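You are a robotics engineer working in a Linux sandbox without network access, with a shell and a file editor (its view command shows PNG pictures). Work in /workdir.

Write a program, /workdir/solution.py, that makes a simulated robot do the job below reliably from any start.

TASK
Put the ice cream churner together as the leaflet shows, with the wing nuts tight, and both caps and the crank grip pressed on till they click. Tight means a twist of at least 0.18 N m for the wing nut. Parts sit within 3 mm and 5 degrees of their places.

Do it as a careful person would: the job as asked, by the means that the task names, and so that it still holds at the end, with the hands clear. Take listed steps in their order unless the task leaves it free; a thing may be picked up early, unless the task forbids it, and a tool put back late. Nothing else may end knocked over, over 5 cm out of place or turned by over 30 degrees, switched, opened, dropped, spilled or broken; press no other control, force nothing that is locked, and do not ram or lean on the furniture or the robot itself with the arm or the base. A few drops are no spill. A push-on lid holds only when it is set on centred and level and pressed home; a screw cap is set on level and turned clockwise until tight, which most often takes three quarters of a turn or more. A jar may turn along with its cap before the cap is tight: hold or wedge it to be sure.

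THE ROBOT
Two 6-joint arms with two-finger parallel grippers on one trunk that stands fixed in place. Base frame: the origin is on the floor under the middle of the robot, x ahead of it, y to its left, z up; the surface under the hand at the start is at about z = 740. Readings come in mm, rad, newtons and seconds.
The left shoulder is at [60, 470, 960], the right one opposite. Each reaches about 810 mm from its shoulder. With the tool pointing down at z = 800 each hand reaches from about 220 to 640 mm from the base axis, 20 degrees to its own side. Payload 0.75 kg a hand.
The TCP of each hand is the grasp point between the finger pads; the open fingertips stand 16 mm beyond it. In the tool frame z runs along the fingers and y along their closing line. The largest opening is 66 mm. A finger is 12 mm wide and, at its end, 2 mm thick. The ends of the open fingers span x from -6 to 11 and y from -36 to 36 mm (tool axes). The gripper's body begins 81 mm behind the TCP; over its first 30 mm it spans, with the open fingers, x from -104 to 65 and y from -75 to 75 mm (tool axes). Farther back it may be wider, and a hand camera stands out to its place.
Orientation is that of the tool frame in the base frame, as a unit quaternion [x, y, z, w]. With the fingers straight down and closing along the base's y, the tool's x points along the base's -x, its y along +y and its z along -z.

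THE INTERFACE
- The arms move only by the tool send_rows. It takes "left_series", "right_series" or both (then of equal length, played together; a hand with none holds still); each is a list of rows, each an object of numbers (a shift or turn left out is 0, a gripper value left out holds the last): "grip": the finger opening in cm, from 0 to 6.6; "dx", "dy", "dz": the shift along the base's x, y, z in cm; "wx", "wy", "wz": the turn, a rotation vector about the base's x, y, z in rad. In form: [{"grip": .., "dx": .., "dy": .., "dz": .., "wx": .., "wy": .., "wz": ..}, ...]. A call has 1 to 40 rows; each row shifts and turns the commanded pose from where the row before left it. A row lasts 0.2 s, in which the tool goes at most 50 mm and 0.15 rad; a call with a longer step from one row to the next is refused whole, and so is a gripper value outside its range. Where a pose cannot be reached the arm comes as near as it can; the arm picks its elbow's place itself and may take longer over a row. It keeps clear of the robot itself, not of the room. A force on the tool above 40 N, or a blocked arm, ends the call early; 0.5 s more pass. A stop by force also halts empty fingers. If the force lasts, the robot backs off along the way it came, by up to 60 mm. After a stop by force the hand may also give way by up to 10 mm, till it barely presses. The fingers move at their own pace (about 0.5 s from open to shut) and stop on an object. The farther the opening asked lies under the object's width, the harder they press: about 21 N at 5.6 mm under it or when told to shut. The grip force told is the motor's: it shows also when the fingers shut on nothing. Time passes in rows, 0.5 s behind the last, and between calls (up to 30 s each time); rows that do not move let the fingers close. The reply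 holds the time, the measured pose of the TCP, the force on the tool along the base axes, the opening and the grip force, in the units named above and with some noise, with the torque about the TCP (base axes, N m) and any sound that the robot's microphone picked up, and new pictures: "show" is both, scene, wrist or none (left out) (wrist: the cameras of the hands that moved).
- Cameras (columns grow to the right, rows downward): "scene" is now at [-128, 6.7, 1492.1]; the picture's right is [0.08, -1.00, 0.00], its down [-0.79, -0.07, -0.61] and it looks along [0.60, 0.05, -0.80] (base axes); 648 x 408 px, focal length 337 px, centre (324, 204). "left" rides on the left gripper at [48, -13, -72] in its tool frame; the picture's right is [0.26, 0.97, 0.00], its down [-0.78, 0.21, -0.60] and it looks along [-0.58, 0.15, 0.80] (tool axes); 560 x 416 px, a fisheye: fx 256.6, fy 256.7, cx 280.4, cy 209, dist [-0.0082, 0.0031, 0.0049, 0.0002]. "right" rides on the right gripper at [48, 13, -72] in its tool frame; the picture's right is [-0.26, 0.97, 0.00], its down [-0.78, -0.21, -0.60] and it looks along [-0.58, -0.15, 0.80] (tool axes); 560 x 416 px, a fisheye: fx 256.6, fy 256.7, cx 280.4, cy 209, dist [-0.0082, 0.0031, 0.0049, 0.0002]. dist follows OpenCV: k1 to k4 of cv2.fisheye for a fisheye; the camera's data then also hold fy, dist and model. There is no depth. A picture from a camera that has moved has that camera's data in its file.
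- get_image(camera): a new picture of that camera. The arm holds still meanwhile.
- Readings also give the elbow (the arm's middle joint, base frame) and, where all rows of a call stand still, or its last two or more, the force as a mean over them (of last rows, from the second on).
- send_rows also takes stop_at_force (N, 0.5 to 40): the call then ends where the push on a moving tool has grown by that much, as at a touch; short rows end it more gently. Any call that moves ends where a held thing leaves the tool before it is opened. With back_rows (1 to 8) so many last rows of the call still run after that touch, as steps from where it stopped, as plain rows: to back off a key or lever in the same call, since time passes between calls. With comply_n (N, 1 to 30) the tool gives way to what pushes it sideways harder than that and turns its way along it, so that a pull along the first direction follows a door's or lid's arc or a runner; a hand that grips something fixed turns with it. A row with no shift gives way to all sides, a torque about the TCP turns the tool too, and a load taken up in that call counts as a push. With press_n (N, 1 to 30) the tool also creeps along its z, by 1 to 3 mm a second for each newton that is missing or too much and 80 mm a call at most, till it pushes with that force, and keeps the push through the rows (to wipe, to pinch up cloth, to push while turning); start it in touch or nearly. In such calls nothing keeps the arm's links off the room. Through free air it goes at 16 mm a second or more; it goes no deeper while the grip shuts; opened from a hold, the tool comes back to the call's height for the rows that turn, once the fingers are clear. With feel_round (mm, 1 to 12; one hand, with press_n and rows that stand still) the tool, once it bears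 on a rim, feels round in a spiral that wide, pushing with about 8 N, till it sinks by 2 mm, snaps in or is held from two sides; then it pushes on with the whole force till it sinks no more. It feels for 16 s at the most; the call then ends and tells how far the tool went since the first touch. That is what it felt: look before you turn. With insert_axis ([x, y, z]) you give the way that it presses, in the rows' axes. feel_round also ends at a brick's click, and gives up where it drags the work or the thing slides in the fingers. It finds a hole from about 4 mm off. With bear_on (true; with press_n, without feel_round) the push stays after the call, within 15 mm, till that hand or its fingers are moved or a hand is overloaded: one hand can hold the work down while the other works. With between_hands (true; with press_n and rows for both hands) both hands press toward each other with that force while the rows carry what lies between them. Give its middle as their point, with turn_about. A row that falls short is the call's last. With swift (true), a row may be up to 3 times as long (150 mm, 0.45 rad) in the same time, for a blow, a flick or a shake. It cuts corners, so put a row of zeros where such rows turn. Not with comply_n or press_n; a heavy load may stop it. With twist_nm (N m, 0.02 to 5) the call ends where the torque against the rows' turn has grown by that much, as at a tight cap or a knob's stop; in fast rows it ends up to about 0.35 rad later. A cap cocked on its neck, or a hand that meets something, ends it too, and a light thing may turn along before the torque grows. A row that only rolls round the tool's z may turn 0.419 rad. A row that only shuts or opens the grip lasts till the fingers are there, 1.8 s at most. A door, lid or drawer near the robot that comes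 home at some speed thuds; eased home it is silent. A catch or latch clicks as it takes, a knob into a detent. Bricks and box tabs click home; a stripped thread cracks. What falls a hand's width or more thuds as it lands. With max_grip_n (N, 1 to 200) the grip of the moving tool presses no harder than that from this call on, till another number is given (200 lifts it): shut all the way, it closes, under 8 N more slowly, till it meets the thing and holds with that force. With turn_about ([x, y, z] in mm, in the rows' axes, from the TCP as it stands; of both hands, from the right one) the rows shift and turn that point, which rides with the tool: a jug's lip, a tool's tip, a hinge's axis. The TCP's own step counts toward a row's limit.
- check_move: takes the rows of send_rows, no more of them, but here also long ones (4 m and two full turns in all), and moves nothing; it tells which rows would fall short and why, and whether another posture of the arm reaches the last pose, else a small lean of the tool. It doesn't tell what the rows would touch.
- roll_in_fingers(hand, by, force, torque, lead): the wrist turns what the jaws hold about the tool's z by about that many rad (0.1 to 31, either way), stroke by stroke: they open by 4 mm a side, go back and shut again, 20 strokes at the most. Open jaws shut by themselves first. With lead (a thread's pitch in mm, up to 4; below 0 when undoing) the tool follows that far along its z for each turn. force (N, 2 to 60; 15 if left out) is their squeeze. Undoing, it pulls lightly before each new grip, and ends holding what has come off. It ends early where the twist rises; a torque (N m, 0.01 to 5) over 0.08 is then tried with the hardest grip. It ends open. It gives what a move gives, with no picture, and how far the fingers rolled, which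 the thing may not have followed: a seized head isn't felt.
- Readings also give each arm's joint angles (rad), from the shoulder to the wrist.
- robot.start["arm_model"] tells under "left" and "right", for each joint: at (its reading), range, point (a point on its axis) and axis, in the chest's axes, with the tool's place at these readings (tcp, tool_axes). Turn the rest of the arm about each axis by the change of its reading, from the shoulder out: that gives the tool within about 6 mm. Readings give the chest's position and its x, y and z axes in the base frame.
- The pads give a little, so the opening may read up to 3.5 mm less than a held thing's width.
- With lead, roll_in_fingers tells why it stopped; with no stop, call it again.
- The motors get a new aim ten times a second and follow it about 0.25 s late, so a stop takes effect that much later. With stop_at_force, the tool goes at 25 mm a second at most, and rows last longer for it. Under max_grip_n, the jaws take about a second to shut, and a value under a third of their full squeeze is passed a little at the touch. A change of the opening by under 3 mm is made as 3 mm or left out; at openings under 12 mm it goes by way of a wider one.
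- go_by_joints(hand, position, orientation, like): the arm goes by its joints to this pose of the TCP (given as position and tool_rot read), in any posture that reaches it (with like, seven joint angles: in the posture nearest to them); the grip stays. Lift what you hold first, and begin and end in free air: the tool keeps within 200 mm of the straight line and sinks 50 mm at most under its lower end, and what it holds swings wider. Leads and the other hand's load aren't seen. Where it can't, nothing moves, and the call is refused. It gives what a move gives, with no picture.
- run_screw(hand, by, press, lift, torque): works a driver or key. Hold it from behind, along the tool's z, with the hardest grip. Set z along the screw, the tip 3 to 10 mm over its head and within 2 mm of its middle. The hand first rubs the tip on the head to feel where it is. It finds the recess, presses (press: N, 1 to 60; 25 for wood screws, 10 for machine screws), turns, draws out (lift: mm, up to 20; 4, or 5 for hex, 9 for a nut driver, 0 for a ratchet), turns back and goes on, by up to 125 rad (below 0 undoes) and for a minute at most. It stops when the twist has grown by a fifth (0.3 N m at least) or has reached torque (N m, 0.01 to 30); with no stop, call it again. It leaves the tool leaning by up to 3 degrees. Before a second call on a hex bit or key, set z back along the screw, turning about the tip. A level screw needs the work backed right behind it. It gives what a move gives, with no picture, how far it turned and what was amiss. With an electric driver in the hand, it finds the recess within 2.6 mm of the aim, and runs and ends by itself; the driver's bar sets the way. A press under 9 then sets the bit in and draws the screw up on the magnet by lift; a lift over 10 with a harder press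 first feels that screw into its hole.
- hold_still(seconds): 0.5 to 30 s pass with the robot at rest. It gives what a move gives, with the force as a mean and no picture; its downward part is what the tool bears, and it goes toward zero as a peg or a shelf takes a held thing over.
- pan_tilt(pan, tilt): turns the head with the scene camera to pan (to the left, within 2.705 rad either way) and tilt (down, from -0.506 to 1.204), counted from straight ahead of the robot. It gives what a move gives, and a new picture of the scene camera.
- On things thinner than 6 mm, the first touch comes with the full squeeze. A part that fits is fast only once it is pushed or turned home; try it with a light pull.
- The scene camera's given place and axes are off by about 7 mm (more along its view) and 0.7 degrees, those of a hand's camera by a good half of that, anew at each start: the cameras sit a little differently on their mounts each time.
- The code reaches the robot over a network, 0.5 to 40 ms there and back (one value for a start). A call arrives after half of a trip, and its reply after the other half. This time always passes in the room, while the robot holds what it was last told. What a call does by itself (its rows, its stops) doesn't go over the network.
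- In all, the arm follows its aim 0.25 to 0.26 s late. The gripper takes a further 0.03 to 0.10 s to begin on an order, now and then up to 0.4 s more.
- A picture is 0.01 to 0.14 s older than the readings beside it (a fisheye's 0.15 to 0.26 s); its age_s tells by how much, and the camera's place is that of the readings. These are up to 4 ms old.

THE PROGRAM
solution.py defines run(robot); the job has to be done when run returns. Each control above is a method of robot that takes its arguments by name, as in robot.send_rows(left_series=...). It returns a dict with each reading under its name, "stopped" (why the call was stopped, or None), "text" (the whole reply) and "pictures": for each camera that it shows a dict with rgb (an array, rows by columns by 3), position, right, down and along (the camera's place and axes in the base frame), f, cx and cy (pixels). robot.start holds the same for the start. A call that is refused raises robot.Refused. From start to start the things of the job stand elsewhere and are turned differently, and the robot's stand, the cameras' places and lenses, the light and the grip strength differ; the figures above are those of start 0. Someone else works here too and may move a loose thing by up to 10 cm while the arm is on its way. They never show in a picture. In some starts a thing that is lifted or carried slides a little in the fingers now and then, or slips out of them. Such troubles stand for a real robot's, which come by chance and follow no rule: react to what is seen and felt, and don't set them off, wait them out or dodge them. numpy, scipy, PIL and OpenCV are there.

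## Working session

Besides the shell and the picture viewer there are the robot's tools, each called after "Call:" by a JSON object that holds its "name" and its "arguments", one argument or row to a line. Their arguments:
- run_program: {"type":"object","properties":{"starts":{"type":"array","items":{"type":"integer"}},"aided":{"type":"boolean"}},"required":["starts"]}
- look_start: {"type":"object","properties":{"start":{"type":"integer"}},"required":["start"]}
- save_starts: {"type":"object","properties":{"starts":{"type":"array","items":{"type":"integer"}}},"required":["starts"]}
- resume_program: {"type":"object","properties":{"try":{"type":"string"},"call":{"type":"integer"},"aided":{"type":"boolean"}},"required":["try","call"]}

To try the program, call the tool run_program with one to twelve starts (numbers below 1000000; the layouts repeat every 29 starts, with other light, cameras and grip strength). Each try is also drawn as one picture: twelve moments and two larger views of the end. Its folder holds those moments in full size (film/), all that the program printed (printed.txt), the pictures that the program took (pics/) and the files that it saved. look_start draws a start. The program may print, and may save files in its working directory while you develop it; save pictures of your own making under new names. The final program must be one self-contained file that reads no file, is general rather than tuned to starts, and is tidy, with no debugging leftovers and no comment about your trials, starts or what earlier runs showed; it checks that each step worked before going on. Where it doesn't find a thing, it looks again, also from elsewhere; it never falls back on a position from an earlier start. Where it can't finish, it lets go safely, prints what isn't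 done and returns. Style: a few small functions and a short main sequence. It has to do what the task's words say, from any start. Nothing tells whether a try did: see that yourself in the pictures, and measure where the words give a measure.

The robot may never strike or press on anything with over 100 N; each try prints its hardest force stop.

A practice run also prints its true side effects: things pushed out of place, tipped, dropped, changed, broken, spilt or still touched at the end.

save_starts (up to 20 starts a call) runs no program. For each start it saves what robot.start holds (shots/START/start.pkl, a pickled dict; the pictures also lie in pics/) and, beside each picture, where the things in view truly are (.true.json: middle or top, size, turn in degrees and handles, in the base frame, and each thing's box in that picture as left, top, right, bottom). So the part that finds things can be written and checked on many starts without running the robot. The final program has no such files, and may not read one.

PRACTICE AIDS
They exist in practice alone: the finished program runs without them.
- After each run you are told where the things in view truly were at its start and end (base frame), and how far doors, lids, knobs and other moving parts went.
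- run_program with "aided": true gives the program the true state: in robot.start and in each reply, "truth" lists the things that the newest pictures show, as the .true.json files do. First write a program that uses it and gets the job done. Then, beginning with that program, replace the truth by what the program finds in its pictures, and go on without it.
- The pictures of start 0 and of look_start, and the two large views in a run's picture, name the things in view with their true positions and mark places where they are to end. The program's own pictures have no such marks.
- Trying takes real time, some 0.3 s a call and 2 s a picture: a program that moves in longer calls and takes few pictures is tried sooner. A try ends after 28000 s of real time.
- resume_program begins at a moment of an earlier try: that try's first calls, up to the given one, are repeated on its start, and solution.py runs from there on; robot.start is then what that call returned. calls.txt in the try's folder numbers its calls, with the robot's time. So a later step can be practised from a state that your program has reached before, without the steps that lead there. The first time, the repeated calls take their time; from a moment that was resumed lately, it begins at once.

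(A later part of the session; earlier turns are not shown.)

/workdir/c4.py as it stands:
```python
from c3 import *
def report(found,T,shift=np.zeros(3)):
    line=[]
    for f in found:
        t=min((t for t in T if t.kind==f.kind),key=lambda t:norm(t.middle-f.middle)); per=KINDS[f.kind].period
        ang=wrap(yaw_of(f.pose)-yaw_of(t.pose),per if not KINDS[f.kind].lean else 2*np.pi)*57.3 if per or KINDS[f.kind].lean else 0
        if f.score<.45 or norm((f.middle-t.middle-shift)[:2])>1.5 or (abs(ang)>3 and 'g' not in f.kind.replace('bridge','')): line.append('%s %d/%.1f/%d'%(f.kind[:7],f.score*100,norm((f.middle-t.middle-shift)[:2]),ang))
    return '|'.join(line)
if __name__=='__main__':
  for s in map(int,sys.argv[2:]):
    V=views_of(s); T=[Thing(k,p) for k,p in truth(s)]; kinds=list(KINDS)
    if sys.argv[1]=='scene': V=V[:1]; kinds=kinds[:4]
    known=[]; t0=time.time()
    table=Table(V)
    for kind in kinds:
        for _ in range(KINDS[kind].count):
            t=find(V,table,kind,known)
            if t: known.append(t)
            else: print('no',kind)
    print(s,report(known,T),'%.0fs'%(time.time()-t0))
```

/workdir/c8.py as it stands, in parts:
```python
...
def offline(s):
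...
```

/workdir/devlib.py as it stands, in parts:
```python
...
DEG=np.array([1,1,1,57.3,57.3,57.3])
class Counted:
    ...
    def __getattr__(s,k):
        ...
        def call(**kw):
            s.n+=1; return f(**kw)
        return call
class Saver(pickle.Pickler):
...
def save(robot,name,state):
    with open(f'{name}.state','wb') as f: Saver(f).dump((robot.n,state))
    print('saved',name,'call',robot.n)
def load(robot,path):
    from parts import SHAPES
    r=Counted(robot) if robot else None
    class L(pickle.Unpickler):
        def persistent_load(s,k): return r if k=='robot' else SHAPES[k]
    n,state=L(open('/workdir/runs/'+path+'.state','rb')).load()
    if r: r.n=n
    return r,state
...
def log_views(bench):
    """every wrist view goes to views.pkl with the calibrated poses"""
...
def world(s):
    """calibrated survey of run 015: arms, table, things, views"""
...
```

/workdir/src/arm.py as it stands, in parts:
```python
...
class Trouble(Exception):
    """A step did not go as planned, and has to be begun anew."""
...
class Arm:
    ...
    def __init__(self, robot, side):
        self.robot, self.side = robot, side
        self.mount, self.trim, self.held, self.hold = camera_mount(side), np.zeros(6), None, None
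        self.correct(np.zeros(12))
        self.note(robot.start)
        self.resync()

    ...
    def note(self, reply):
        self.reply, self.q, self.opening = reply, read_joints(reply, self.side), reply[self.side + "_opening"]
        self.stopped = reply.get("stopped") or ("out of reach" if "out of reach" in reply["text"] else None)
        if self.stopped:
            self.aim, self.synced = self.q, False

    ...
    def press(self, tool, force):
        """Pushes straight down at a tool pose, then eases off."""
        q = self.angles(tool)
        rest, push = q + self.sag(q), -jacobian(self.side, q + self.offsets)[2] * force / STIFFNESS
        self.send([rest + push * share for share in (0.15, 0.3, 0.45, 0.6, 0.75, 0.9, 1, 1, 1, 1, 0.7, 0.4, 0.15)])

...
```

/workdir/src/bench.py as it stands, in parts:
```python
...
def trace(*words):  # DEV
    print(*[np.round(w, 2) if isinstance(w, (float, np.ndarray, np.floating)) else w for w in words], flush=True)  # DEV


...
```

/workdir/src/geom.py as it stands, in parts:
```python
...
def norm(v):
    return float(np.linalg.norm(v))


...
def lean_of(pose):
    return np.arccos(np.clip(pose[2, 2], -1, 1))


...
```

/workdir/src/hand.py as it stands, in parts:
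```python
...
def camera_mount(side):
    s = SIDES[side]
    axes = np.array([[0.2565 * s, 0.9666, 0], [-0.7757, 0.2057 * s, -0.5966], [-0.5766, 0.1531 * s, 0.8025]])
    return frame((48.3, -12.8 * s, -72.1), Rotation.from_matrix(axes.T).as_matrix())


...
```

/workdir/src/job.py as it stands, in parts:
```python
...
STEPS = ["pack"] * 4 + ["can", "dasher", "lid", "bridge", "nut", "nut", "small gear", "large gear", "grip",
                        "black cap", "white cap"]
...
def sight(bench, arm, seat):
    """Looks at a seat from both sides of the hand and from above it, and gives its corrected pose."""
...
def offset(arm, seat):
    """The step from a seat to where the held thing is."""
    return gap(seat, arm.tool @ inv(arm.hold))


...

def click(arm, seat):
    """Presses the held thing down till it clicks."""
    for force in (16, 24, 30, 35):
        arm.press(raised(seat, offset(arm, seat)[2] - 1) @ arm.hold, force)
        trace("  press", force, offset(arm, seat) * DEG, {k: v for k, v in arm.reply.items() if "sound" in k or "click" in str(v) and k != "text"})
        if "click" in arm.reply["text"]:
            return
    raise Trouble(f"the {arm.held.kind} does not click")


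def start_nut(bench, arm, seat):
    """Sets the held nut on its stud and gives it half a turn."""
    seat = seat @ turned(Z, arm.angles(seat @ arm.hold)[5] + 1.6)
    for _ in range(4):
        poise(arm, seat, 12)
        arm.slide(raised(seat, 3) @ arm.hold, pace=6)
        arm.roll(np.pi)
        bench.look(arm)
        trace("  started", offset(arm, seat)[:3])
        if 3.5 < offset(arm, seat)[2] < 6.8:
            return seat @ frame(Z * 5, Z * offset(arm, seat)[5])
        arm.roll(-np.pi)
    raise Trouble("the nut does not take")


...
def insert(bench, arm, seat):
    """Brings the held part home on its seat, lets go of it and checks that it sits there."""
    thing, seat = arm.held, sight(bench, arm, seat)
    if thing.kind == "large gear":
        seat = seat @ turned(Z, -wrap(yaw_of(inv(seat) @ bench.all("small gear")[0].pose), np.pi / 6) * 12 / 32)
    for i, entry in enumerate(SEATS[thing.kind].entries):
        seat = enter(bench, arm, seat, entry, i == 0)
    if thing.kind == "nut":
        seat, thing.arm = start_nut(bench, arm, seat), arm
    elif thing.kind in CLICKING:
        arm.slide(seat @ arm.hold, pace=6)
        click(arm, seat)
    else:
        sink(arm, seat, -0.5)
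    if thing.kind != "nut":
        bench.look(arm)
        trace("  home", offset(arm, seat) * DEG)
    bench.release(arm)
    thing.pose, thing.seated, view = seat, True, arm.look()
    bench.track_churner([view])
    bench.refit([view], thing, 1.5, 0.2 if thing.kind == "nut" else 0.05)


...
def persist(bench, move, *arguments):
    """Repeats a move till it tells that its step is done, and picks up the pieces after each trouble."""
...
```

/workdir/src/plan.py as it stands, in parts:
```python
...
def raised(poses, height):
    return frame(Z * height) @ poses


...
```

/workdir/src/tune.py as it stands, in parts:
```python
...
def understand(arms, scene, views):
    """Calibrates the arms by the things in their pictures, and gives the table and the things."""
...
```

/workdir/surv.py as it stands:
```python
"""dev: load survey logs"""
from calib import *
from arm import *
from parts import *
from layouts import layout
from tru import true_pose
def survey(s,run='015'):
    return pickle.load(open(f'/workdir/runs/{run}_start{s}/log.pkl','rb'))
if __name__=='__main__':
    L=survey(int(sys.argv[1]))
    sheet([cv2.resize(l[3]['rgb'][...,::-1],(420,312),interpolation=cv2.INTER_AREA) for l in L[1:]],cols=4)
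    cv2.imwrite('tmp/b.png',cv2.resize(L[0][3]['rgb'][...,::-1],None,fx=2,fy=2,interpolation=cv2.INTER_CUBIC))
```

```bash
cd /workdir
python3 - <<'E'
p='src/arm.py'; s=open(p).read()
s=s.replace('''        self.mount, self.trim, self.held, self.hold = camera_mount(side), np.zeros(6), None, None
''','''        self.mount, self.trim, self.held, self.hold = camera_mount(side), np.zeros(6), None, None
        self.heard = ""
''')
s=s.replace('''        if self.stopped:
            self.aim, self.synced''','''        self.heard += reply["text"].partition("heard:")[2]
        if self.stopped:
            self.aim, self.synced''')
open(p,'w').write(s)
p='src/job.py'; s=open(p).read()
a=s.index("def click("); b=s.index("def start_nut(")
s=s[:a]+'''def click(arm, seat):
    """Presses the held thing down till it clicks."""
    for force in (14, 20, 26, 32, 36):
        if "snap" in arm.heard or "click" in arm.heard:
            return
        arm.press(raised(seat, offset(arm, seat)[2] - 1) @ arm.hold, force)
        trace("  press", force, offset(arm, seat) * DEG, arm.heard)
    raise Trouble(f"the {arm.held.kind} does not click")


'''+s[b:]
s=s.replace('''    thing, seat = arm.held, sight(bench, arm, seat)
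''','''    thing, seat, arm.heard = arm.held, sight(bench, arm, seat), ""
''')
open(p,'w').write(s)
p='devlib.py'; s=open(p).read()
s=s.replace('''            s.n+=1; return f(**kw)''','''            s.n+=1
            if s.n>getattr(Counted,'LIMIT',1e9): raise SystemExit('call limit')
            return f(**kw)''')
open(p,'w').write(s)
E
cat > solution.py <<'E'
import sys; sys.path.insert(0,'/workdir')
from devlib import *
from job import *
def run(robot):
    robot,bench=load(robot,'035_start5/s11'); log_views(bench); Counted.LIMIT=robot.n+190
    for a in bench.arms: a.heard=''
    try:
      for i,kind in list(enumerate(STEPS))[12:]:
        if not persist(bench,fit_part,kind): print('FAILED',kind); break
        save(robot,f's{i}',bench)
    except SystemExit: print('limit')
E
```

```text
(no output)
```

Call:
{"name": "resume_program", "arguments": {
  "try": "035_start5",
  "call": 622
}}

```text
start 5: the program ran to its end; ended at 1616 s after 107 calls; force stops 0; side effects: none; picture: runs/036_start5/film.png
truly, at the start (base frame, mm): churn tub middle [325.0, 117.0, 823.0], turned -166.0 degrees; cold pack middle [513.0, 512.0, 789.0], turned -180.0 degrees; cold pack middle [361.0, 560.0, 789.0], turned -32.0 degrees; cold pack middle [556.0, 394.0, 789.0], turned 128.0 degrees; cold pack middle [467.0, 275.0, 789.0], turned 129.0 degrees; churn can middle [395.0, 439.0, 797.0], turned 8.0 degrees; churn dasher middle [246.0, 289.0, 826.0], turned 177.0 degrees; churn lid middle [240.0, 470.0, 753.0], turned -116.0 degrees; churn bridge middle [472.0, -157.0, 773.0], turned -83.0 degrees; small gear middle [521.0, 47.0, 750.0], turned 56.0 degrees; large gear middle [345.0, -238.0, 754.0], turned -1.0 degrees; wing nut middle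 [265.0, -362.0, 746.0], turned 109.0 degrees; wing nut middle [290.0, -91.0, 746.0], turned 53.0 degrees; white shaft cap middle [411.0, -12.0, 748.0], turned -27.0 degrees; black axle cap middle [371.0, -340.0, 748.0], turned 75.0 degrees; wooden crank grip middle [304.0, -150.0, 749.0], turned -178.0 degrees
truly, at the end (base frame, mm): churn tub middle [273.0, 45.0, 823.0], turned -162.0 degrees; cold pack middle [296.0, 90.0, 801.0], turned 63.0 degrees; cold pack middle [318.0, 19.0, 801.0], turned -28.0 degrees; cold pack middle [251.0, -3.0, 801.0], turned -116.0 degrees; cold pack middle [226.0, 67.0, 801.0], turned 154.0 degrees; churn can middle [273.0, 44.0, 809.0], turned 121.0 degrees; churn lid middle [273.0, 44.0, 874.0], turned 59.0 degrees; churn bridge middle [281.0, 20.0, 908.0], turned 18.0 degrees; small gear middle [273.0, 44.0, 907.0], turned 101.0 degrees; large gear middle [289.0, -8.0, 912.0], turned 19.0 degrees; wing nut middle [358.0, 73.0, 907.0], turned 16.0 degrees; wing nut middle [188.0, 16.0, 907.0], turned 149.0 degrees; white shaft cap middle [273.0, 44.0, 927.0], turned -113.0 degrees; wooden crank grip middle [317.0, 1.0, 928.0], turned -159.0 degrees; wooden rest middle [504.0, -115.0, 747.0], turned -121.0 degrees
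0.8 [-0.01  0.07  0.02 -0.04  0.03 -1.87] 17.7
  churner 0.58 [ 0.18  0.77  0.73  0.01 -0.08  0.24] 1
  see 660 large gear 0.74 [-0.31 -0.07  0.8  -0.05 -0.17 -0.14]
  over 24 [-0.14 -0.41 22.4  -0.16 -0.01  0.11]
  sink 14 [ 0.51 -0.19 14.54  0.07 -0.08 -0.25] [0.2, 1.6, -0.2]
  press 14 [ 0.84  0.72 -0.76  0.41  0.46 -0.4 ]  snap
  hold 667 0.91 [ 0.4  -0.14  0.09 -0.23  1.5  -0.27] 17.7
  home [ 1.23  0.63 -0.66  0.22  1.97 -0.67]
  churner 0.58 [-0.89 -0.05  0.08 -0.01 -0.    0.54] 1
  see 671 grip 0.69 [ 1.09  0.19 -0.14 -0.   -0.    0.  ]
saved s12 call 671
carry 671 black cap right 0.31 [ 369.48 -337.23  748.  ]
  see 674 black cap 0.72 [ 0.54  0.35  0.8  -0.01 -0.03  0.  ]
  shut 16.7 17.6 [-0.3   0.18  0.73] 32.6
  hold 680 0.65 [-0.16  0.83  0.07 -0.03 -0.48  0.36] 16.7
  hold 683 0.67 [ 0.08 -0.02  0.34 -0.1  -0.17 -0.09] 16.7
  hold 685 0.75 [-0.12  0.1  -0.32  0.23  0.05  0.2 ] 16.7
  hold 687 0.73 [ 0.04 -0.09 -0.31 -0.25 -0.4  -0.02] 16.7
  churner 0.54 [-0.17 -0.34 -0.1   0.    0.01 -0.41] 1
  see 687 bridge 0.79 [ 0.03  0.05 -0.15 -0.06 -0.06 -0.32]
  over 13 [-0.14 -0.01 13.42 -0.01 -0.19  0.02]
  sink 3 [ 0.58  0.23  4.14 -0.05 -0.14 -0.16] [1.4, 2.0, 0.7]
  press 14 [ 0.55 -0.39  2.61 -0.09 -0.11 -0.05] 
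  press 20 [ 0.46 -0.03  1.44 -0.01 -0.04 -0.21]  snap
  hold 695 0.66 [ 2.1  -0.13  1.83 -0.46 -5.42  0.62] 16.7
  home [ 2.46 -0.25  3.37 -0.47 -5.45  0.41]
  churner 0.53 [-0.11  0.11 -0.03  0.01  0.01  0.12] 1
  see 699 black cap 0.75 [ 0.18 -0.02  0.69  0.01  0.01  0.  ]
saved s13 call 699
carry 699 white cap right 0.62 [408.05  -8.55 748.  ]
  see 703 white cap 0.79 [-0.03 -0.11  0.14  0.   -0.    0.  ]
  shut 13.9 15 [-0.83 -0.7  -1.08] 32.1
  hold 710 0.8 [-0.59 -0.85 -0.22  0.39 -0.    0.11] 13.9
  hold 713 0.63 [-0.22  0.16 -0.53  0.91  0.02  0.1 ] 13.9
  hold 715 0.72 [ 0.27 -0.03  0.45 -0.29 -0.33 -0.03] 13.9
  hold 717 0.69 [-0.23 -0.01 -0.3   0.11  0.37  0.11] 13.9
  churner 0.52 [-0.1  -0.18 -0.14  0.02  0.   -0.01] 1
  see 717 bridge 0.78 [ 0.3  -0.12 -0.01 -0.1  -0.15 -0.17]
  over 14 [ 0.41  0.46 14.88  0.15 -0.07 -0.2 ]
  sink 4 [ 0.5   0.05  4.85 -0.2  -0.04 -0.11] [-1.2, -1.4, -0.1]
  press 14 [ 0.38 -0.61  2.75 -0.23 -0.02 -0.1 ] 
  press 20 [ 0.69 -0.45  1.54 -0.28 -0.05 -0.16]  snap
  hold 725 0.82 [0.06 0.07 0.25 0.26 0.01 0.06] 13.9
  home [ 0.76 -0.38  1.79 -0.02 -0.04 -0.1 ]
  churner 0.5 [-0.36 -0.19 -0.06 -0.   -0.01  0.1 ] 1
  see 729 white cap 0.67 [ 0.51 -0.59  1.2  -0.   -0.01  0.  ]
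saved s14 call 729
```

View /workdir/runs/036_start5/film.png

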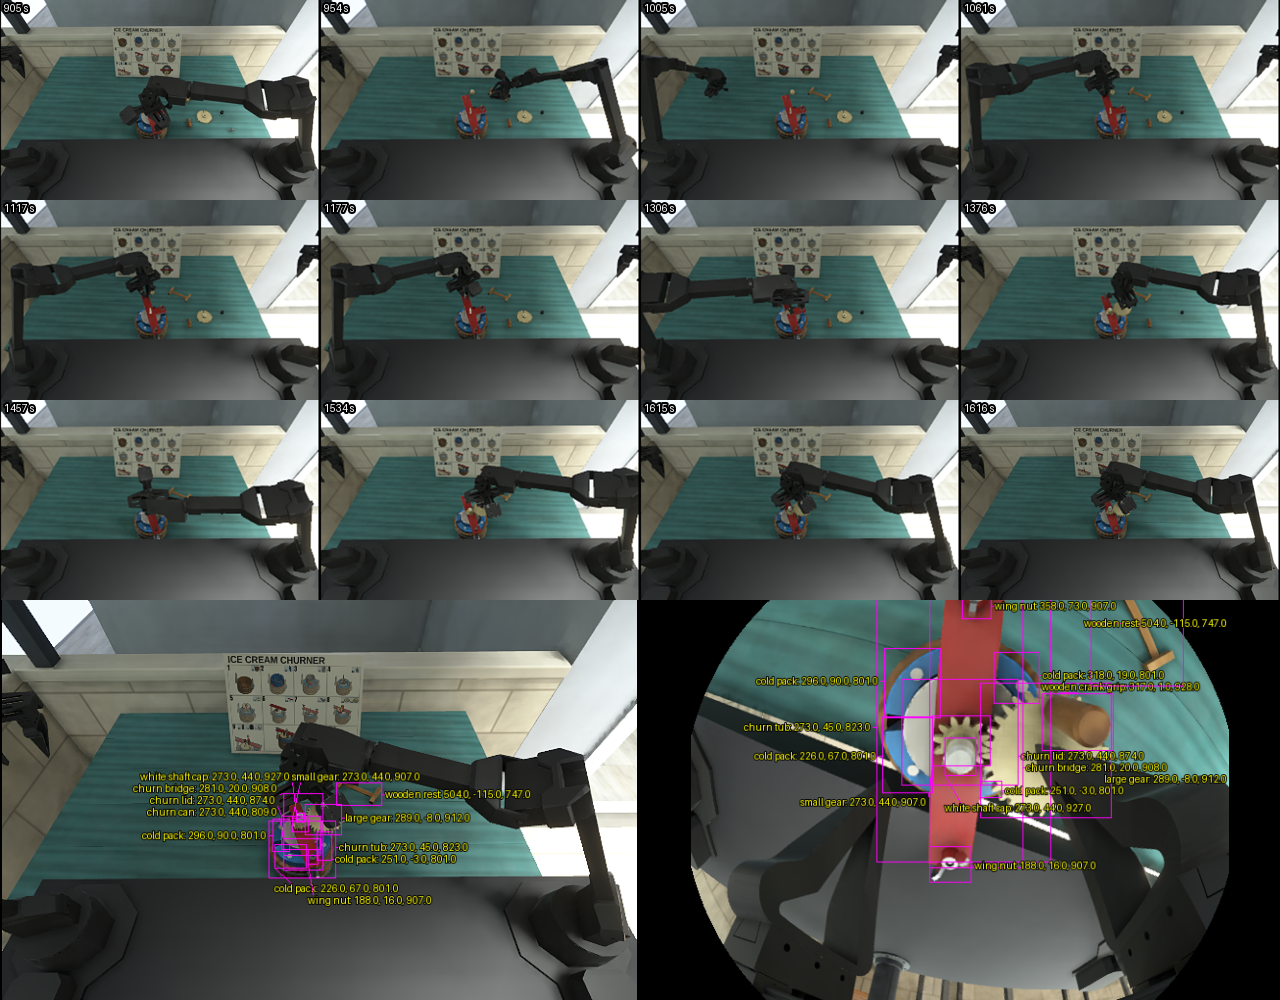

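```bash
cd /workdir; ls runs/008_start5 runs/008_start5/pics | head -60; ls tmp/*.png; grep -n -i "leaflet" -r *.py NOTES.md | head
```

```text
runs/008_start5:
calls.txt
film
film.png
log.pkl
pics
printed.txt
solution.py

runs/008_start5/pics:
000_left.json
000_left.png
000_right.json
000_right.png
000_scene.json
000_scene.png
002_scene.json
002_scene.png
008_right.json
008_right.png
011_right.json
011_right.png
015_right.json
015_right.png
018_right.json
018_right.png
024_right.json
024_right.png
028_right.json
028_right.png
032_right.json
032_right.png
036_right.json
036_right.png
041_right.json
041_right.png
045_right.json
045_right.png
048_right.json
048_right.png
052_right.json
052_right.png
058_right.json
058_right.png
061_right.json
061_right.png
065_right.json
065_right.png
068_right.json
068_right.png
074_right.json
074_right.png
078_right.json
078_right.png
081_right.json
081_right.png
085_right.json
085_right.png
090_right.json
090_right.png
tmp/a.png
tmp/b.png
p1.py:23:    arms,table,things=fake(s); table.leaflet*=0; line=[]; t0=time.time()
p2.py:2:arms,table,things=fake(0); table.leaflet*=0; R=Relief(table,[])
p3.py:20:    arms,table,things=fake(s); table.leaflet*=0; t0=time.time(); log=[]
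t9.py:2:arms,table,things=fake(27); table.leaflet*=0
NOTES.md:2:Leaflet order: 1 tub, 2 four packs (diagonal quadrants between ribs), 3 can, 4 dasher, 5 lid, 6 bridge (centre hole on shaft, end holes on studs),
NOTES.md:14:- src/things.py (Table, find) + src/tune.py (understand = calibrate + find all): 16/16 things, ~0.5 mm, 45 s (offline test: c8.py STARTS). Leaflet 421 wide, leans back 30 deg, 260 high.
```

```bash
cd /workdir; ls runs | head -20; for r in runs/00[1-7]*; do echo $r $(ls $r/pics | grep -c png) $(head -c 300 $r/solution.py | tr '\n' ' ' | cut -c1-200); done; cat mont.py
```

```text
002_start1
004_start0
005_start0
006_start5
007_start5
008_start5
009_start34
009_start5
010_start0
011_start0
012_start0
013_start0
014_start0
015_start0
015_start1
015_start10
015_start11
015_start13
015_start2
015_start3
runs/002_start1 3
runs/004_start0 11 import numpy as np, pickle from scipy.spatial.transform import Rotation as Rot DOWN=Rot.from_quat([0,1,0,0]) def run(robot): st=robot.start print([a for a in dir(robot) if not a.startswith('_'
runs/005_start0 10 import numpy as np, pickle, os, sys from scipy.spatial.transform import Rotation as Rot DOWN=Rot.from_quat([0,1,0,0]) def run(robot): st=robot.start print(os.getcwd(), os.path.exists('/workdir
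runs/006_start5 4 import sys; sys.path.insert(0,'/workdir') from dev import NOTES.md __pycache__ c1.py c10.py c11.py c2.py c3.py c4.py c5.py c6.py c7.py c8.py c9.py calib.py crop.py d1.py d2.py dev.py dev2.py devlib.py g1.py g2.py k1.py k2.py kin.py layouts.py mdl.py mont.py p1.py p2.py p3.py pics plt.py q.py runs shots solution.py src start0 surv.py t1.py t2.py t3.py t4.py t5.py t6.py t7.py t8.py t9.py tab.py tmp tru.py undist.py v.py def run(robot): d=Dev(robot) d.go('right',[330,-520,1080],DOWN) p=np.array([330,60,960.]); R=T(az('left',p)) for i in range(
runs/007_start5 3 import sys; sys.path.insert(0,'/workdir') from dev import NOTES.md __pycache__ c1.py c10.py c11.py c2.py c3.py c4.py c5.py c6.py c7.py c8.py c9.py calib.py crop.py d1.py d2.py dev.py dev2.py devlib.py g1.py g2.py k1.py k2.py kin.py layouts.py mdl.py mont.py p1.py p2.py p3.py pics plt.py q.py runs shots solution.py src start0 surv.py t1.py t2.py t3.py t4.py t5.py t6.py t7.py t8.py t9.py tab.py tmp tru.py undist.py v.py import kin np.set_printoptions(precision=1,suppress=True,linewidth=170) def run(robot): d=Dev(robot) h='left' cmd=[np.array(d.r[
import sys,cv2,numpy as np
# usage: mont.py out cols scale files...
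out,cols,sc=sys.argv[1],int(sys.argv[2]),float(sys.argv[3])
ims=[cv2.imread(f) for f in sys.argv[4:]]
h=max(i.shape[0] for i in ims);w=max(i.shape[1] for i in ims)
rows=(len(ims)+cols-1)//cols
M=np.zeros((rows*h,cols*w,3),np.uint8)
for k,i in enumerate(ims):
    r,c=divmod(k,cols);M[r*h:r*h+i.shape[0],c*w:c*w+i.shape[1]]=i
    cv2.putText(M,sys.argv[4+k][-22:-4],(c*w+4,r*h+14),0,0.45,(0,255,255),1)
cv2.imwrite(out,cv2.resize(M,None,fx=sc,fy=sc,interpolation=cv2.INTER_CUBIC if sc>1 else cv2.INTER_AREA))head: cannot open 'runs/002_start1/solution.py' for reading: No such file or directory
```

```bash
cd /workdir; python3 mont.py tmp/a.png 5 0.55 runs/004_start0/pics/*.png runs/005_start0/pics/*.png; cat crop.py
```

```text
import sys,cv2,numpy as np
# crop.py out cols scale file:x0,y0,x1,y1 ...
ims=[]
for a in sys.argv[4:]:
    f,_,b=a.partition(':'); im=cv2.imread(f)
    if b: x0,y0,x1,y1=map(int,b.split(',')); im=im[y0:y1,x0:x1]
    s=float(sys.argv[3]); im=cv2.resize(im,None,fx=s,fy=s,interpolation=cv2.INTER_CUBIC if s>1 else cv2.INTER_AREA)
    cv2.putText(im,f.split('/')[-1][:-4],(4,14),0,0.45,(0,255,255),1); ims.append(im)
cols=int(sys.argv[2]);h=max(i.shape[0] for i in ims);w=max(i.shape[1] for i in ims)
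M=np.zeros(((len(ims)+cols-1)//cols*h,cols*w,3),np.uint8)
for k,i in enumerate(ims):
    r,c=divmod(k,cols);M[r*h:r*h+i.shape[0],c*w:c*w+i.shape[1]]=i
cv2.imwrite(sys.argv[1],M)
```

View /workdir/tmp/a.png

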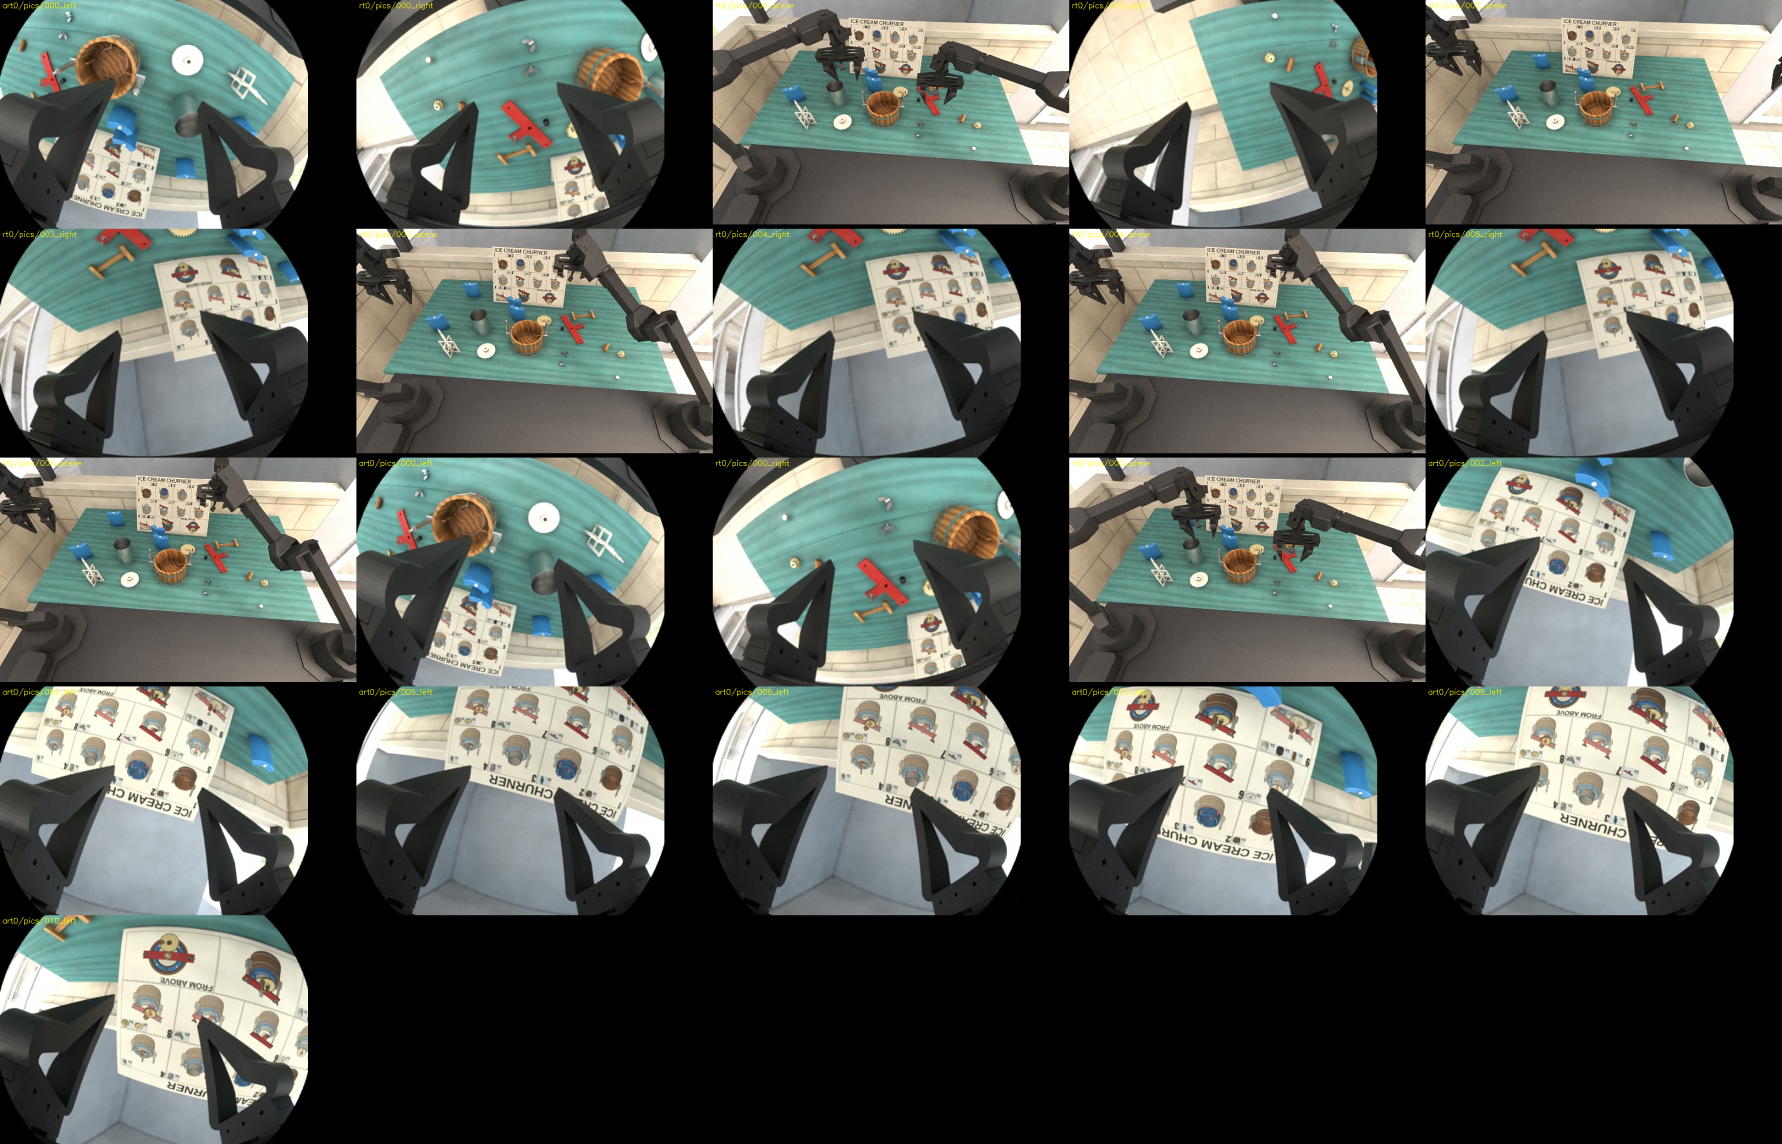

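```bash
cd /workdir; python3 - <<'E'
import cv2,numpy as np
a=cv2.imread('runs/005_start0/pics/010_left.png')[20:230,210:540][::-1,::-1]
b=cv2.imread('runs/005_start0/pics/008_left.png')[0:210,130:460][::-1,::-1]
cv2.imwrite('tmp/a.png',cv2.resize(np.vstack([a,b]),None,fx=3.5,fy=3.5,interpolation=cv2.INTER_CUBIC))
E
```

```text
[ WARN:0@0.018] global loadsave.cpp:275 findDecoder imread_('runs/005_start0/pics/008_left.png'): can't open/read file: check file path/integrity
Traceback (most recent call last):
  File "<stdin>", line 3, in <module>
TypeError: 'NoneType' object is not subscriptable
```

View /workdir/tmp/a.png

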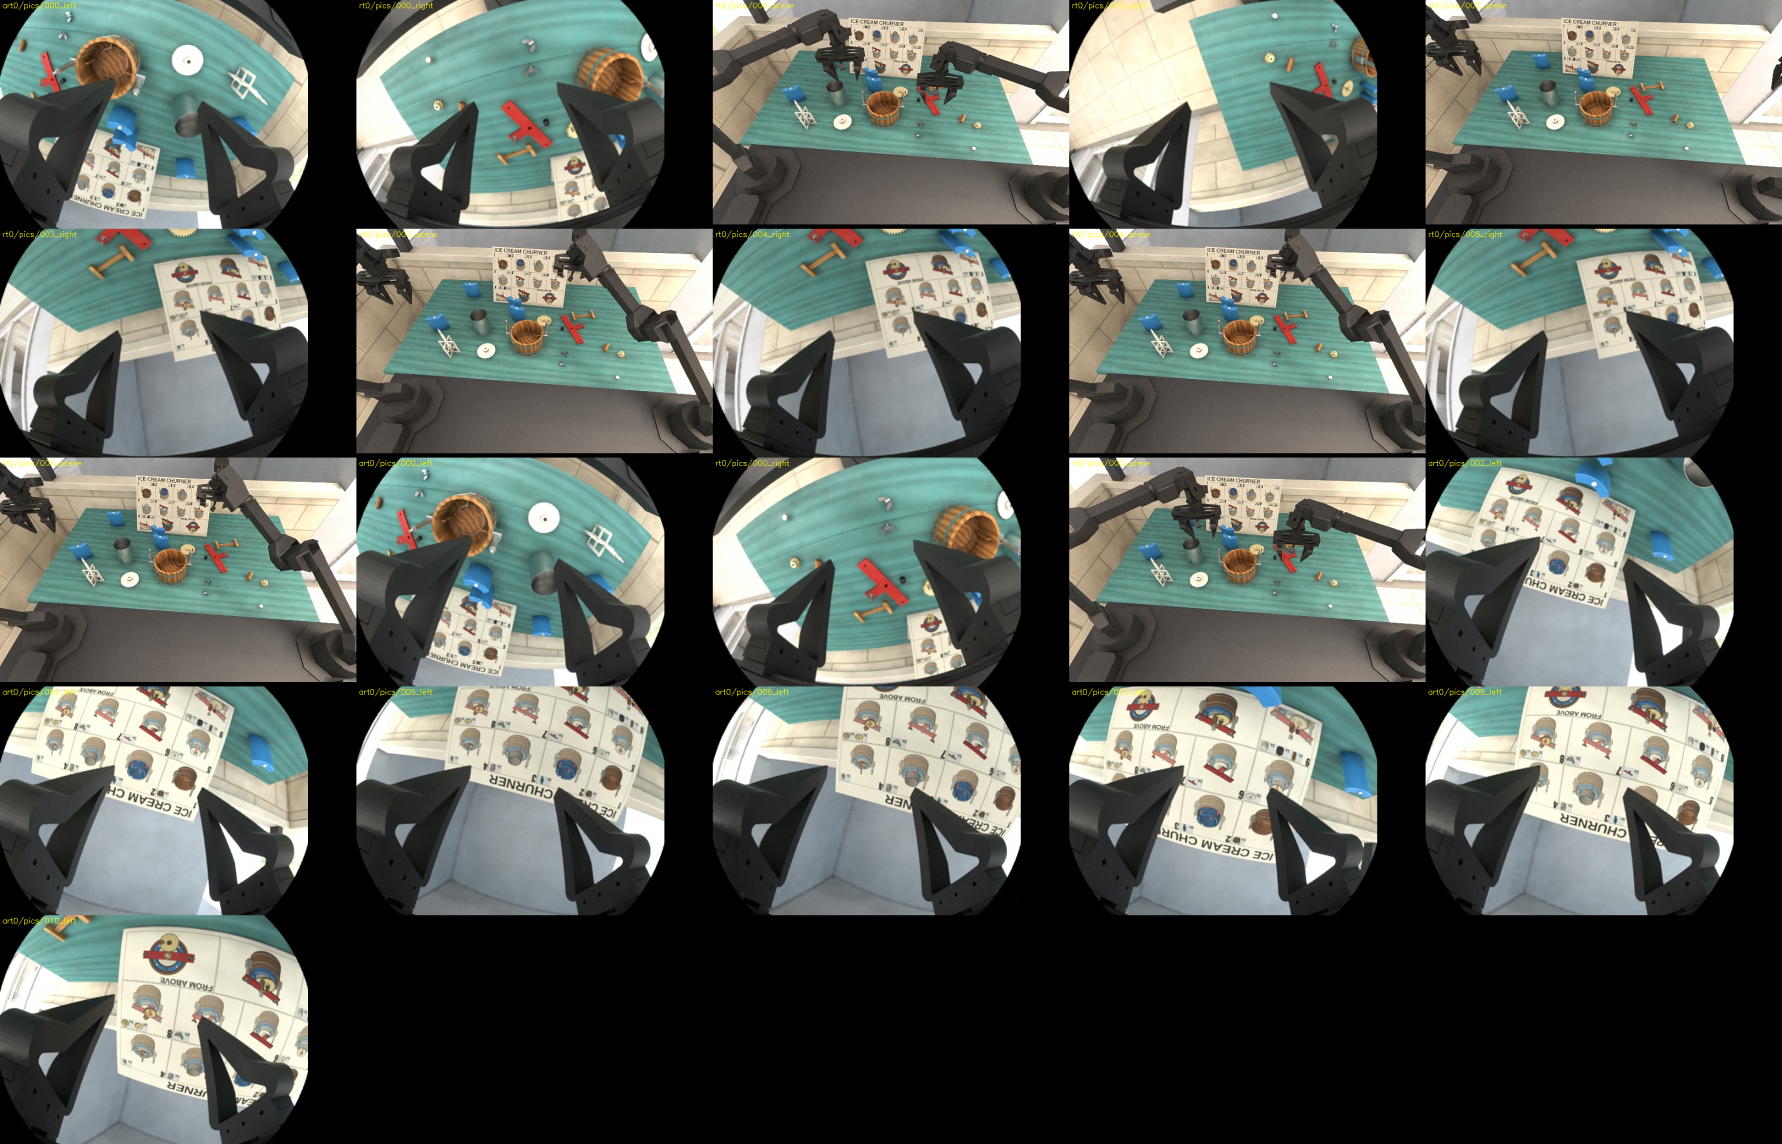

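```bash
cd /workdir; ls runs/005_start0/pics/*.png; python3 - <<'E'
import cv2,numpy as np
a=cv2.imread('runs/005_start0/pics/010_left.png')[20:200,210:540][::-1,::-1]
cv2.imwrite('tmp/a.png',cv2.resize(a,None,fx=4,fy=4,interpolation=cv2.INTER_CUBIC))
E
```

```text
runs/005_start0/pics/000_left.png
runs/005_start0/pics/000_right.png
runs/005_start0/pics/000_scene.png
runs/005_start0/pics/002_left.png
runs/005_start0/pics/004_left.png
runs/005_start0/pics/005_left.png
runs/005_start0/pics/006_left.png
runs/005_start0/pics/007_left.png
runs/005_start0/pics/009_left.png
runs/005_start0/pics/010_left.png
```

View /workdir/tmp/a.png

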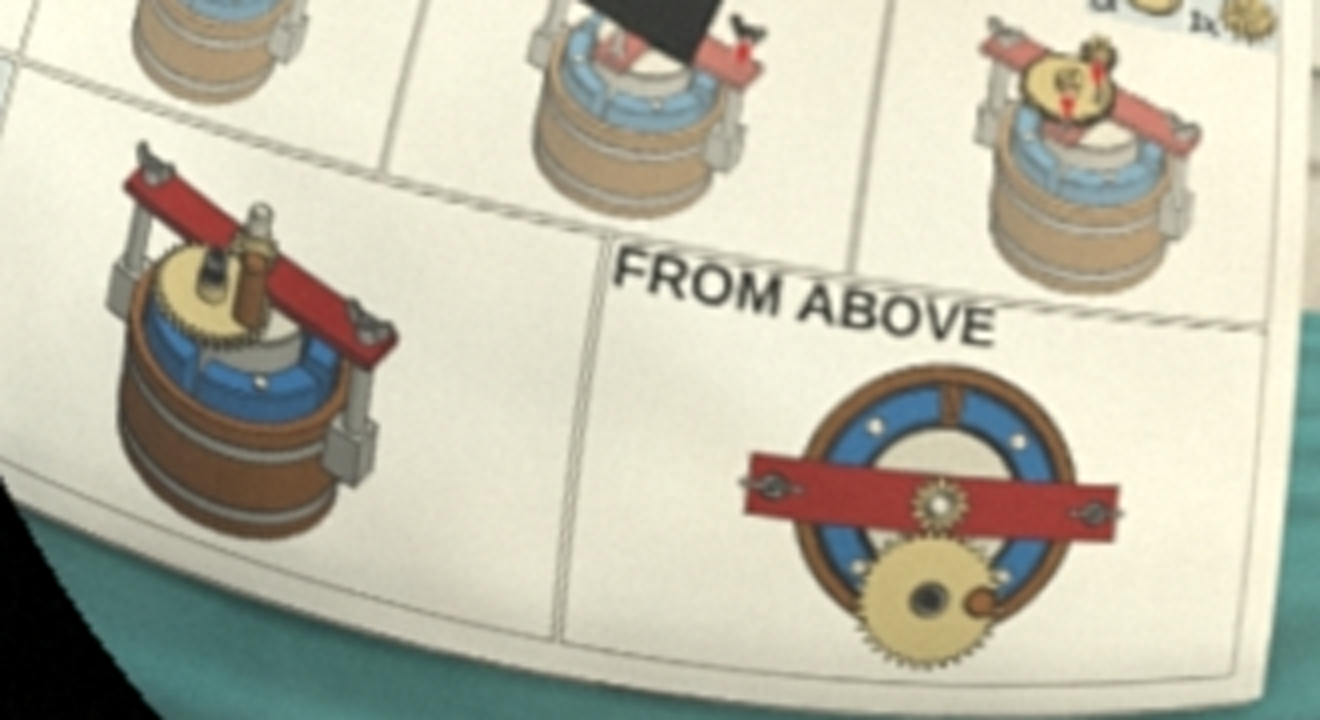

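```bash
cd /workdir; export OMP_NUM_THREADS=1 OPENBLAS_NUM_THREADS=1; cat c8.py; ls runs | grep "^01[5-9]\|^03[01]"; grep -h "rest" runs/03[01]*/printed.txt | head
```

```text
from c4 import *
from tune import *
import surv
def offline(s):
    arms={}
    for side in SIDES:
        a=arms[side]=Arm.__new__(Arm); a.side=side; a.mount=camera_mount(side); a.correct(np.zeros(12))
    V=[]
    for side,q,op,pic in surv.survey(s):
        v=View(pic)
        if side!='scene': mask_fingers(v,camera_mount(side),op); v.arm,v.q=arms[side],q
        V.append(v)
    return list(arms.values()),V
if __name__=='__main__':
  for s in map(int,sys.argv[1:]):
    t0=time.time(); arms,V=offline(s); table,things=understand(arms,V[0],V[1:]); T=[Thing(k,p) for k,p in truth(s)]
    a=np.array([f.middle[:2] for f in things]); b=np.array([min((t for t in T if t.kind==f.kind),key=lambda t:norm(t.middle-f.middle)).middle[:2] for f in things])
    ok=np.linalg.norm(a-b,axis=1)<15; c=b[ok].mean(0); za=(a-c)@[1,1j]; zb=(b-c)@[1,1j]; sh=(za-zb)[ok].mean(); k=((za-sh)*zb.conj())[ok].sum()/(abs(zb[ok])**2).sum()
    print(s,len(things),'shift %.1f %.1f scale %.4f rot %.2f'%(sh.real,sh.imag,abs(k),np.angle(k)*57.3),'res',np.round(abs(za-sh-k*zb),1),'%.0fs'%(time.time()-t0))
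    print('    nuts',[(round(lean_of(t.pose)*57.3),round(np.arcsin(t.pose[2,0])*57.3),round(apply(t.pose,t.shape.points)[:,2].min()-740,1)) for t in things if t.kind in('nut','bridge')])
    import devlib; devlib.Saver(open(f'tmp/w{s}.pkl','wb')).dump((arms,table,things))
    for arm in arms:
        r=np.array([gap(v.pose,arm.pose(v.q)@arm.mount) for v in V if v.arm is arm])*DEG
        print('   ',arm.offsets*57.3,arm.errors[6:]*DEG,'m',gap(camera_mount(arm.side),arm.mount)*DEG,'r %.2f %.2f'%(np.sqrt((r[:,:3]**2).mean()),np.sqrt((r[:,3:]**2).mean())))
015_start0
015_start1
015_start10
015_start11
015_start13
015_start2
015_start3
015_start4
015_start6
015_start7
015_start8
015_start9
016_start13
017_start5
018_start5
019_start5
030_start0
030_start1
030_start2
030_start3
031_start0
031_start1
031_start2
031_start4
031_start6
031_start7
```

```bash
cd /workdir; export OMP_NUM_THREADS=1 OPENBLAS_NUM_THREADS=1; cat > c12.py <<'E'
from c8 import *
for s in map(int,sys.argv[1:]):
    t0=time.time(); arms,V=offline(s); table,things=understand(arms,V[0],V[1:])
    import devlib; devlib.Saver(open(f'tmp/w{s}.pkl','wb')).dump((arms,table,things,[v.pose for v in V]))
    B=[t for t in things if t.kind=='bridge'][0]
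    print(s,len(things),'bridge',B.middle,round(lean_of(B.pose)*57.3),'rest',[(t.middle,round(t.score,2),round(norm(t.middle-B.middle))) for t in things if t.kind=='rest'],'low',[(t.kind,round(t.score,2)) for t in things if t.score<0.55],'%.0fs'%(time.time()-t0),flush=True)
E
(python3 c12.py 0 1 2 3 4 6 > tmp/pa.txt 2>&1 & python3 c12.py 7 8 9 10 11 13 > tmp/pb.txt 2>&1; wait); cat tmp/pa.txt tmp/pb.txt
```

```text
0 17 bridge [ 553.1  -153.12  758.56] 0 rest [(array([ 644.6 , -197.58,  746.25]), np.float64(0.71), 102)] low [('tub', np.float64(0.46)), ('pack', np.float64(0.5)), ('pack', np.float64(0.5)), ('large gear', np.float64(0.5)), ('can', np.float64(0.45)), ('dasher', np.float64(0.51)), ('nut', np.float64(0.55))] 53s
1 16 bridge [ 591.55 -123.87  771.83] 1 rest [(array([ 556.66, -182.11,  746.25]), np.float64(0.63), 73)] low [('tub', np.float64(0.43)), ('pack', np.float64(0.52)), ('pack', np.float64(0.54)), ('dasher', np.float64(0.51)), ('nut', np.float64(0.53))] 48s
2 16 bridge [ 599.55 -176.67  772.33] 0 rest [] low [('tub', np.float64(0.49)), ('pack', np.float64(0.48)), ('pack', np.float64(0.53)), ('pack', np.float64(0.49)), ('pack', np.float64(0.49)), ('can', np.float64(0.49)), ('dasher', np.float64(0.41)), ('black cap', np.float64(0.53))] 52s
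3 17 bridge [ 543.   -265.98  766.87] 12 rest [(array([ 487.93, -224.65,  746.25]), np.float64(0.66), 72)] low [('tub', np.float64(0.52)), ('can', np.float64(0.48)), ('dasher', np.float64(0.48)), ('small gear', np.float64(0.53)), ('white cap', np.float64(0.52))] 47s
4 17 bridge [ 541.58 -516.48  766.1 ] 7 rest [(array([ 585.8 , -522.11,  746.25]), np.float64(0.73), 49)] low [('tub', np.float64(0.53)), ('can', np.float64(0.54)), ('dasher', np.float64(0.54))] 49s
6 16 bridge [ 557.26 -170.97  772.23] 0 rest [] low [('tub', np.float64(0.43)), ('pack', np.float64(0.5)), ('pack', np.float64(0.54)), ('can', np.float64(0.5)), ('dasher', np.float64(0.5)), ('white cap', np.float64(0.55))] 53s
7 16 bridge [ 599.15 -137.6   766.93] 6 rest [] low [('tub', np.float64(0.47)), ('pack', np.float64(0.53)), ('can', np.float64(0.48)), ('small gear', np.float64(0.48)), ('nut', np.float64(0.46))] 57s
8 17 bridge [ 616.94 -291.41  764.56] 9 rest [(array([ 572.03, -192.63,  746.25]), np.float64(0.59), 110)] low [('tub', np.float64(0.46)), ('pack', np.float64(0.54)), ('pack', np.float64(0.55)), ('pack', np.float64(0.48)), ('large gear', np.float64(0.46)), ('can', np.float64(0.44)), ('dasher', np.float64(0.51)), ('white cap', np.float64(0.53)), ('nut', np.float64(0.46))] 52s
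9 17 bridge [ 479.39 -366.65  758.45] 0 rest [(array([ 564.9 , -329.77,  746.25]), np.float64(0.63), 94)] low [('tub', np.float64(0.44)), ('pack', np.float64(0.5)), ('pack', np.float64(0.44)), ('pack', np.float64(0.46)), ('pack', np.float64(0.5)), ('large gear', np.float64(0.55)), ('lid', np.float64(0.52)), ('can', np.float64(0.4)), ('dasher', np.float64(0.4)), ('small gear', np.float64(0.48)), ('grip', np.float64(0.54)), ('white cap', np.float64(0.46)), ('black cap', np.float64(0.54)), ('nut', np.float64(0.46))] 78s
10 17 bridge [ 481.15 -549.26  757.61] 0 rest [(array([ 499.49, -432.06,  746.25]), np.float64(0.71), 119)] low [('tub', np.float64(0.48)), ('can', np.float64(0.45)), ('dasher', np.float64(0.51))] 47s
11 17 bridge [586.13 188.23 758.02] 0 rest [(array([556.33, -78.14, 746.25]), np.float64(0.7), 268)] low [('tub', np.float64(0.48)), ('large gear', np.float64(0.52)), ('can', np.float64(0.49)), ('dasher', np.float64(0.54)), ('small gear', np.float64(0.53)), ('white cap', np.float64(0.47)), ('nut', np.float64(0.53))] 48s
13 16 bridge [ 662.36 -182.01  766.8 ] 7 rest [] low [('tub', np.float64(0.41)), ('pack', np.float64(0.51)), ('pack', np.float64(0.49)), ('pack', np.float64(0.51)), ('can', np.float64(0.48)), ('dasher', np.float64(0.5)), ('small gear', np.float64(0.55)), ('black cap', np.float64(0.54)), ('nut', np.float64(0.5)), ('nut', np.float64(0.46))] 59s
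```

```bash
cd /workdir; export OMP_NUM_THREADS=1 OPENBLAS_NUM_THREADS=1; cat > c13.py <<'E'
from devlib import *
from job import *
import collections
ims=[]
for s in (0,1,2,3,4,6,7,8,9,10,11,13):
    arms,table,things,V=world(s)
    miss=[k for k in KINDS if sum(t.kind==k for t in things)<KINDS[k].count]
    out=[]
    for side in ('left','right',None):
        W=[v for v in V if (v.arm.side if v.arm else None)==side]
        g=[np.hypot(*[np.linalg.norm(cv2.Sobel(v.tone,-1,i,1-i)/8,axis=2) for i in(0,1)])[v.clear>0] for v in W]
        g=np.concatenate(g); out.append('%s b%.0f g50 %.2f g99 %.2f'%(side and side[0],np.mean([v.rgb[v.clear>0].mean() for v in W]),*np.percentile(g,[50,99])))
    print(s,'med %.2f'%np.median([t.score for t in things]),miss,out)
    if s in(9,4,13): ims+=[V[3].rgb[...,::-1],V[11].rgb[...,::-1]]
cv2.imwrite('tmp/a.png',np.vstack([np.hstack(ims[0::2]),np.hstack(ims[1::2])]))
E
python3 c13.py
```

```text
0 med 0.57 [] ['l b149 g50 0.14 g99 3.05', 'r b142 g50 0.12 g99 2.87', 'None b136 g50 0.13 g99 3.27']
1 med 0.59 ['can'] ['l b120 g50 0.13 g99 2.47', 'r b112 g50 0.12 g99 2.27', 'None b96 g50 0.11 g99 2.89']
2 med 0.55 ['rest'] ['l b100 g50 0.17 g99 2.32', 'r b113 g50 0.16 g99 3.21', 'None b106 g50 0.13 g99 3.61']
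3 med 0.59 [] ['l b138 g50 0.12 g99 3.19', 'r b129 g50 0.13 g99 2.89', 'None b123 g50 0.13 g99 3.27']
4 med 0.65 [] ['l b115 g50 0.12 g99 3.04', 'r b109 g50 0.14 g99 3.05', 'None b91 g50 0.09 g99 4.29']
6 med 0.59 ['rest'] ['l b108 g50 0.16 g99 2.92', 'r b110 g50 0.12 g99 2.57', 'None b101 g50 0.11 g99 3.60']
7 med 0.58 ['rest'] ['l b117 g50 0.13 g99 3.05', 'r b104 g50 0.11 g99 2.22', 'None b95 g50 0.11 g99 3.76']
8 med 0.55 [] ['l b123 g50 0.16 g99 2.44', 'r b153 g50 0.13 g99 2.96', 'None b127 g50 0.09 g99 3.24']
9 med 0.50 [] ['l b134 g50 0.13 g99 2.53', 'r b117 g50 0.14 g99 2.31', 'None b107 g50 0.08 g99 4.22']
10 med 0.62 [] ['l b107 g50 0.16 g99 2.80', 'r b109 g50 0.16 g99 2.89', 'None b100 g50 0.10 g99 3.31']
11 med 0.56 [] ['l b104 g50 0.17 g99 3.18', 'r b121 g50 0.11 g99 2.36', 'None b99 g50 0.15 g99 3.81']
13 med 0.53 ['rest'] ['l b117 g50 0.12 g99 2.61', 'r b130 g50 0.12 g99 2.39', 'None b110 g50 0.09 g99 3.48']
```

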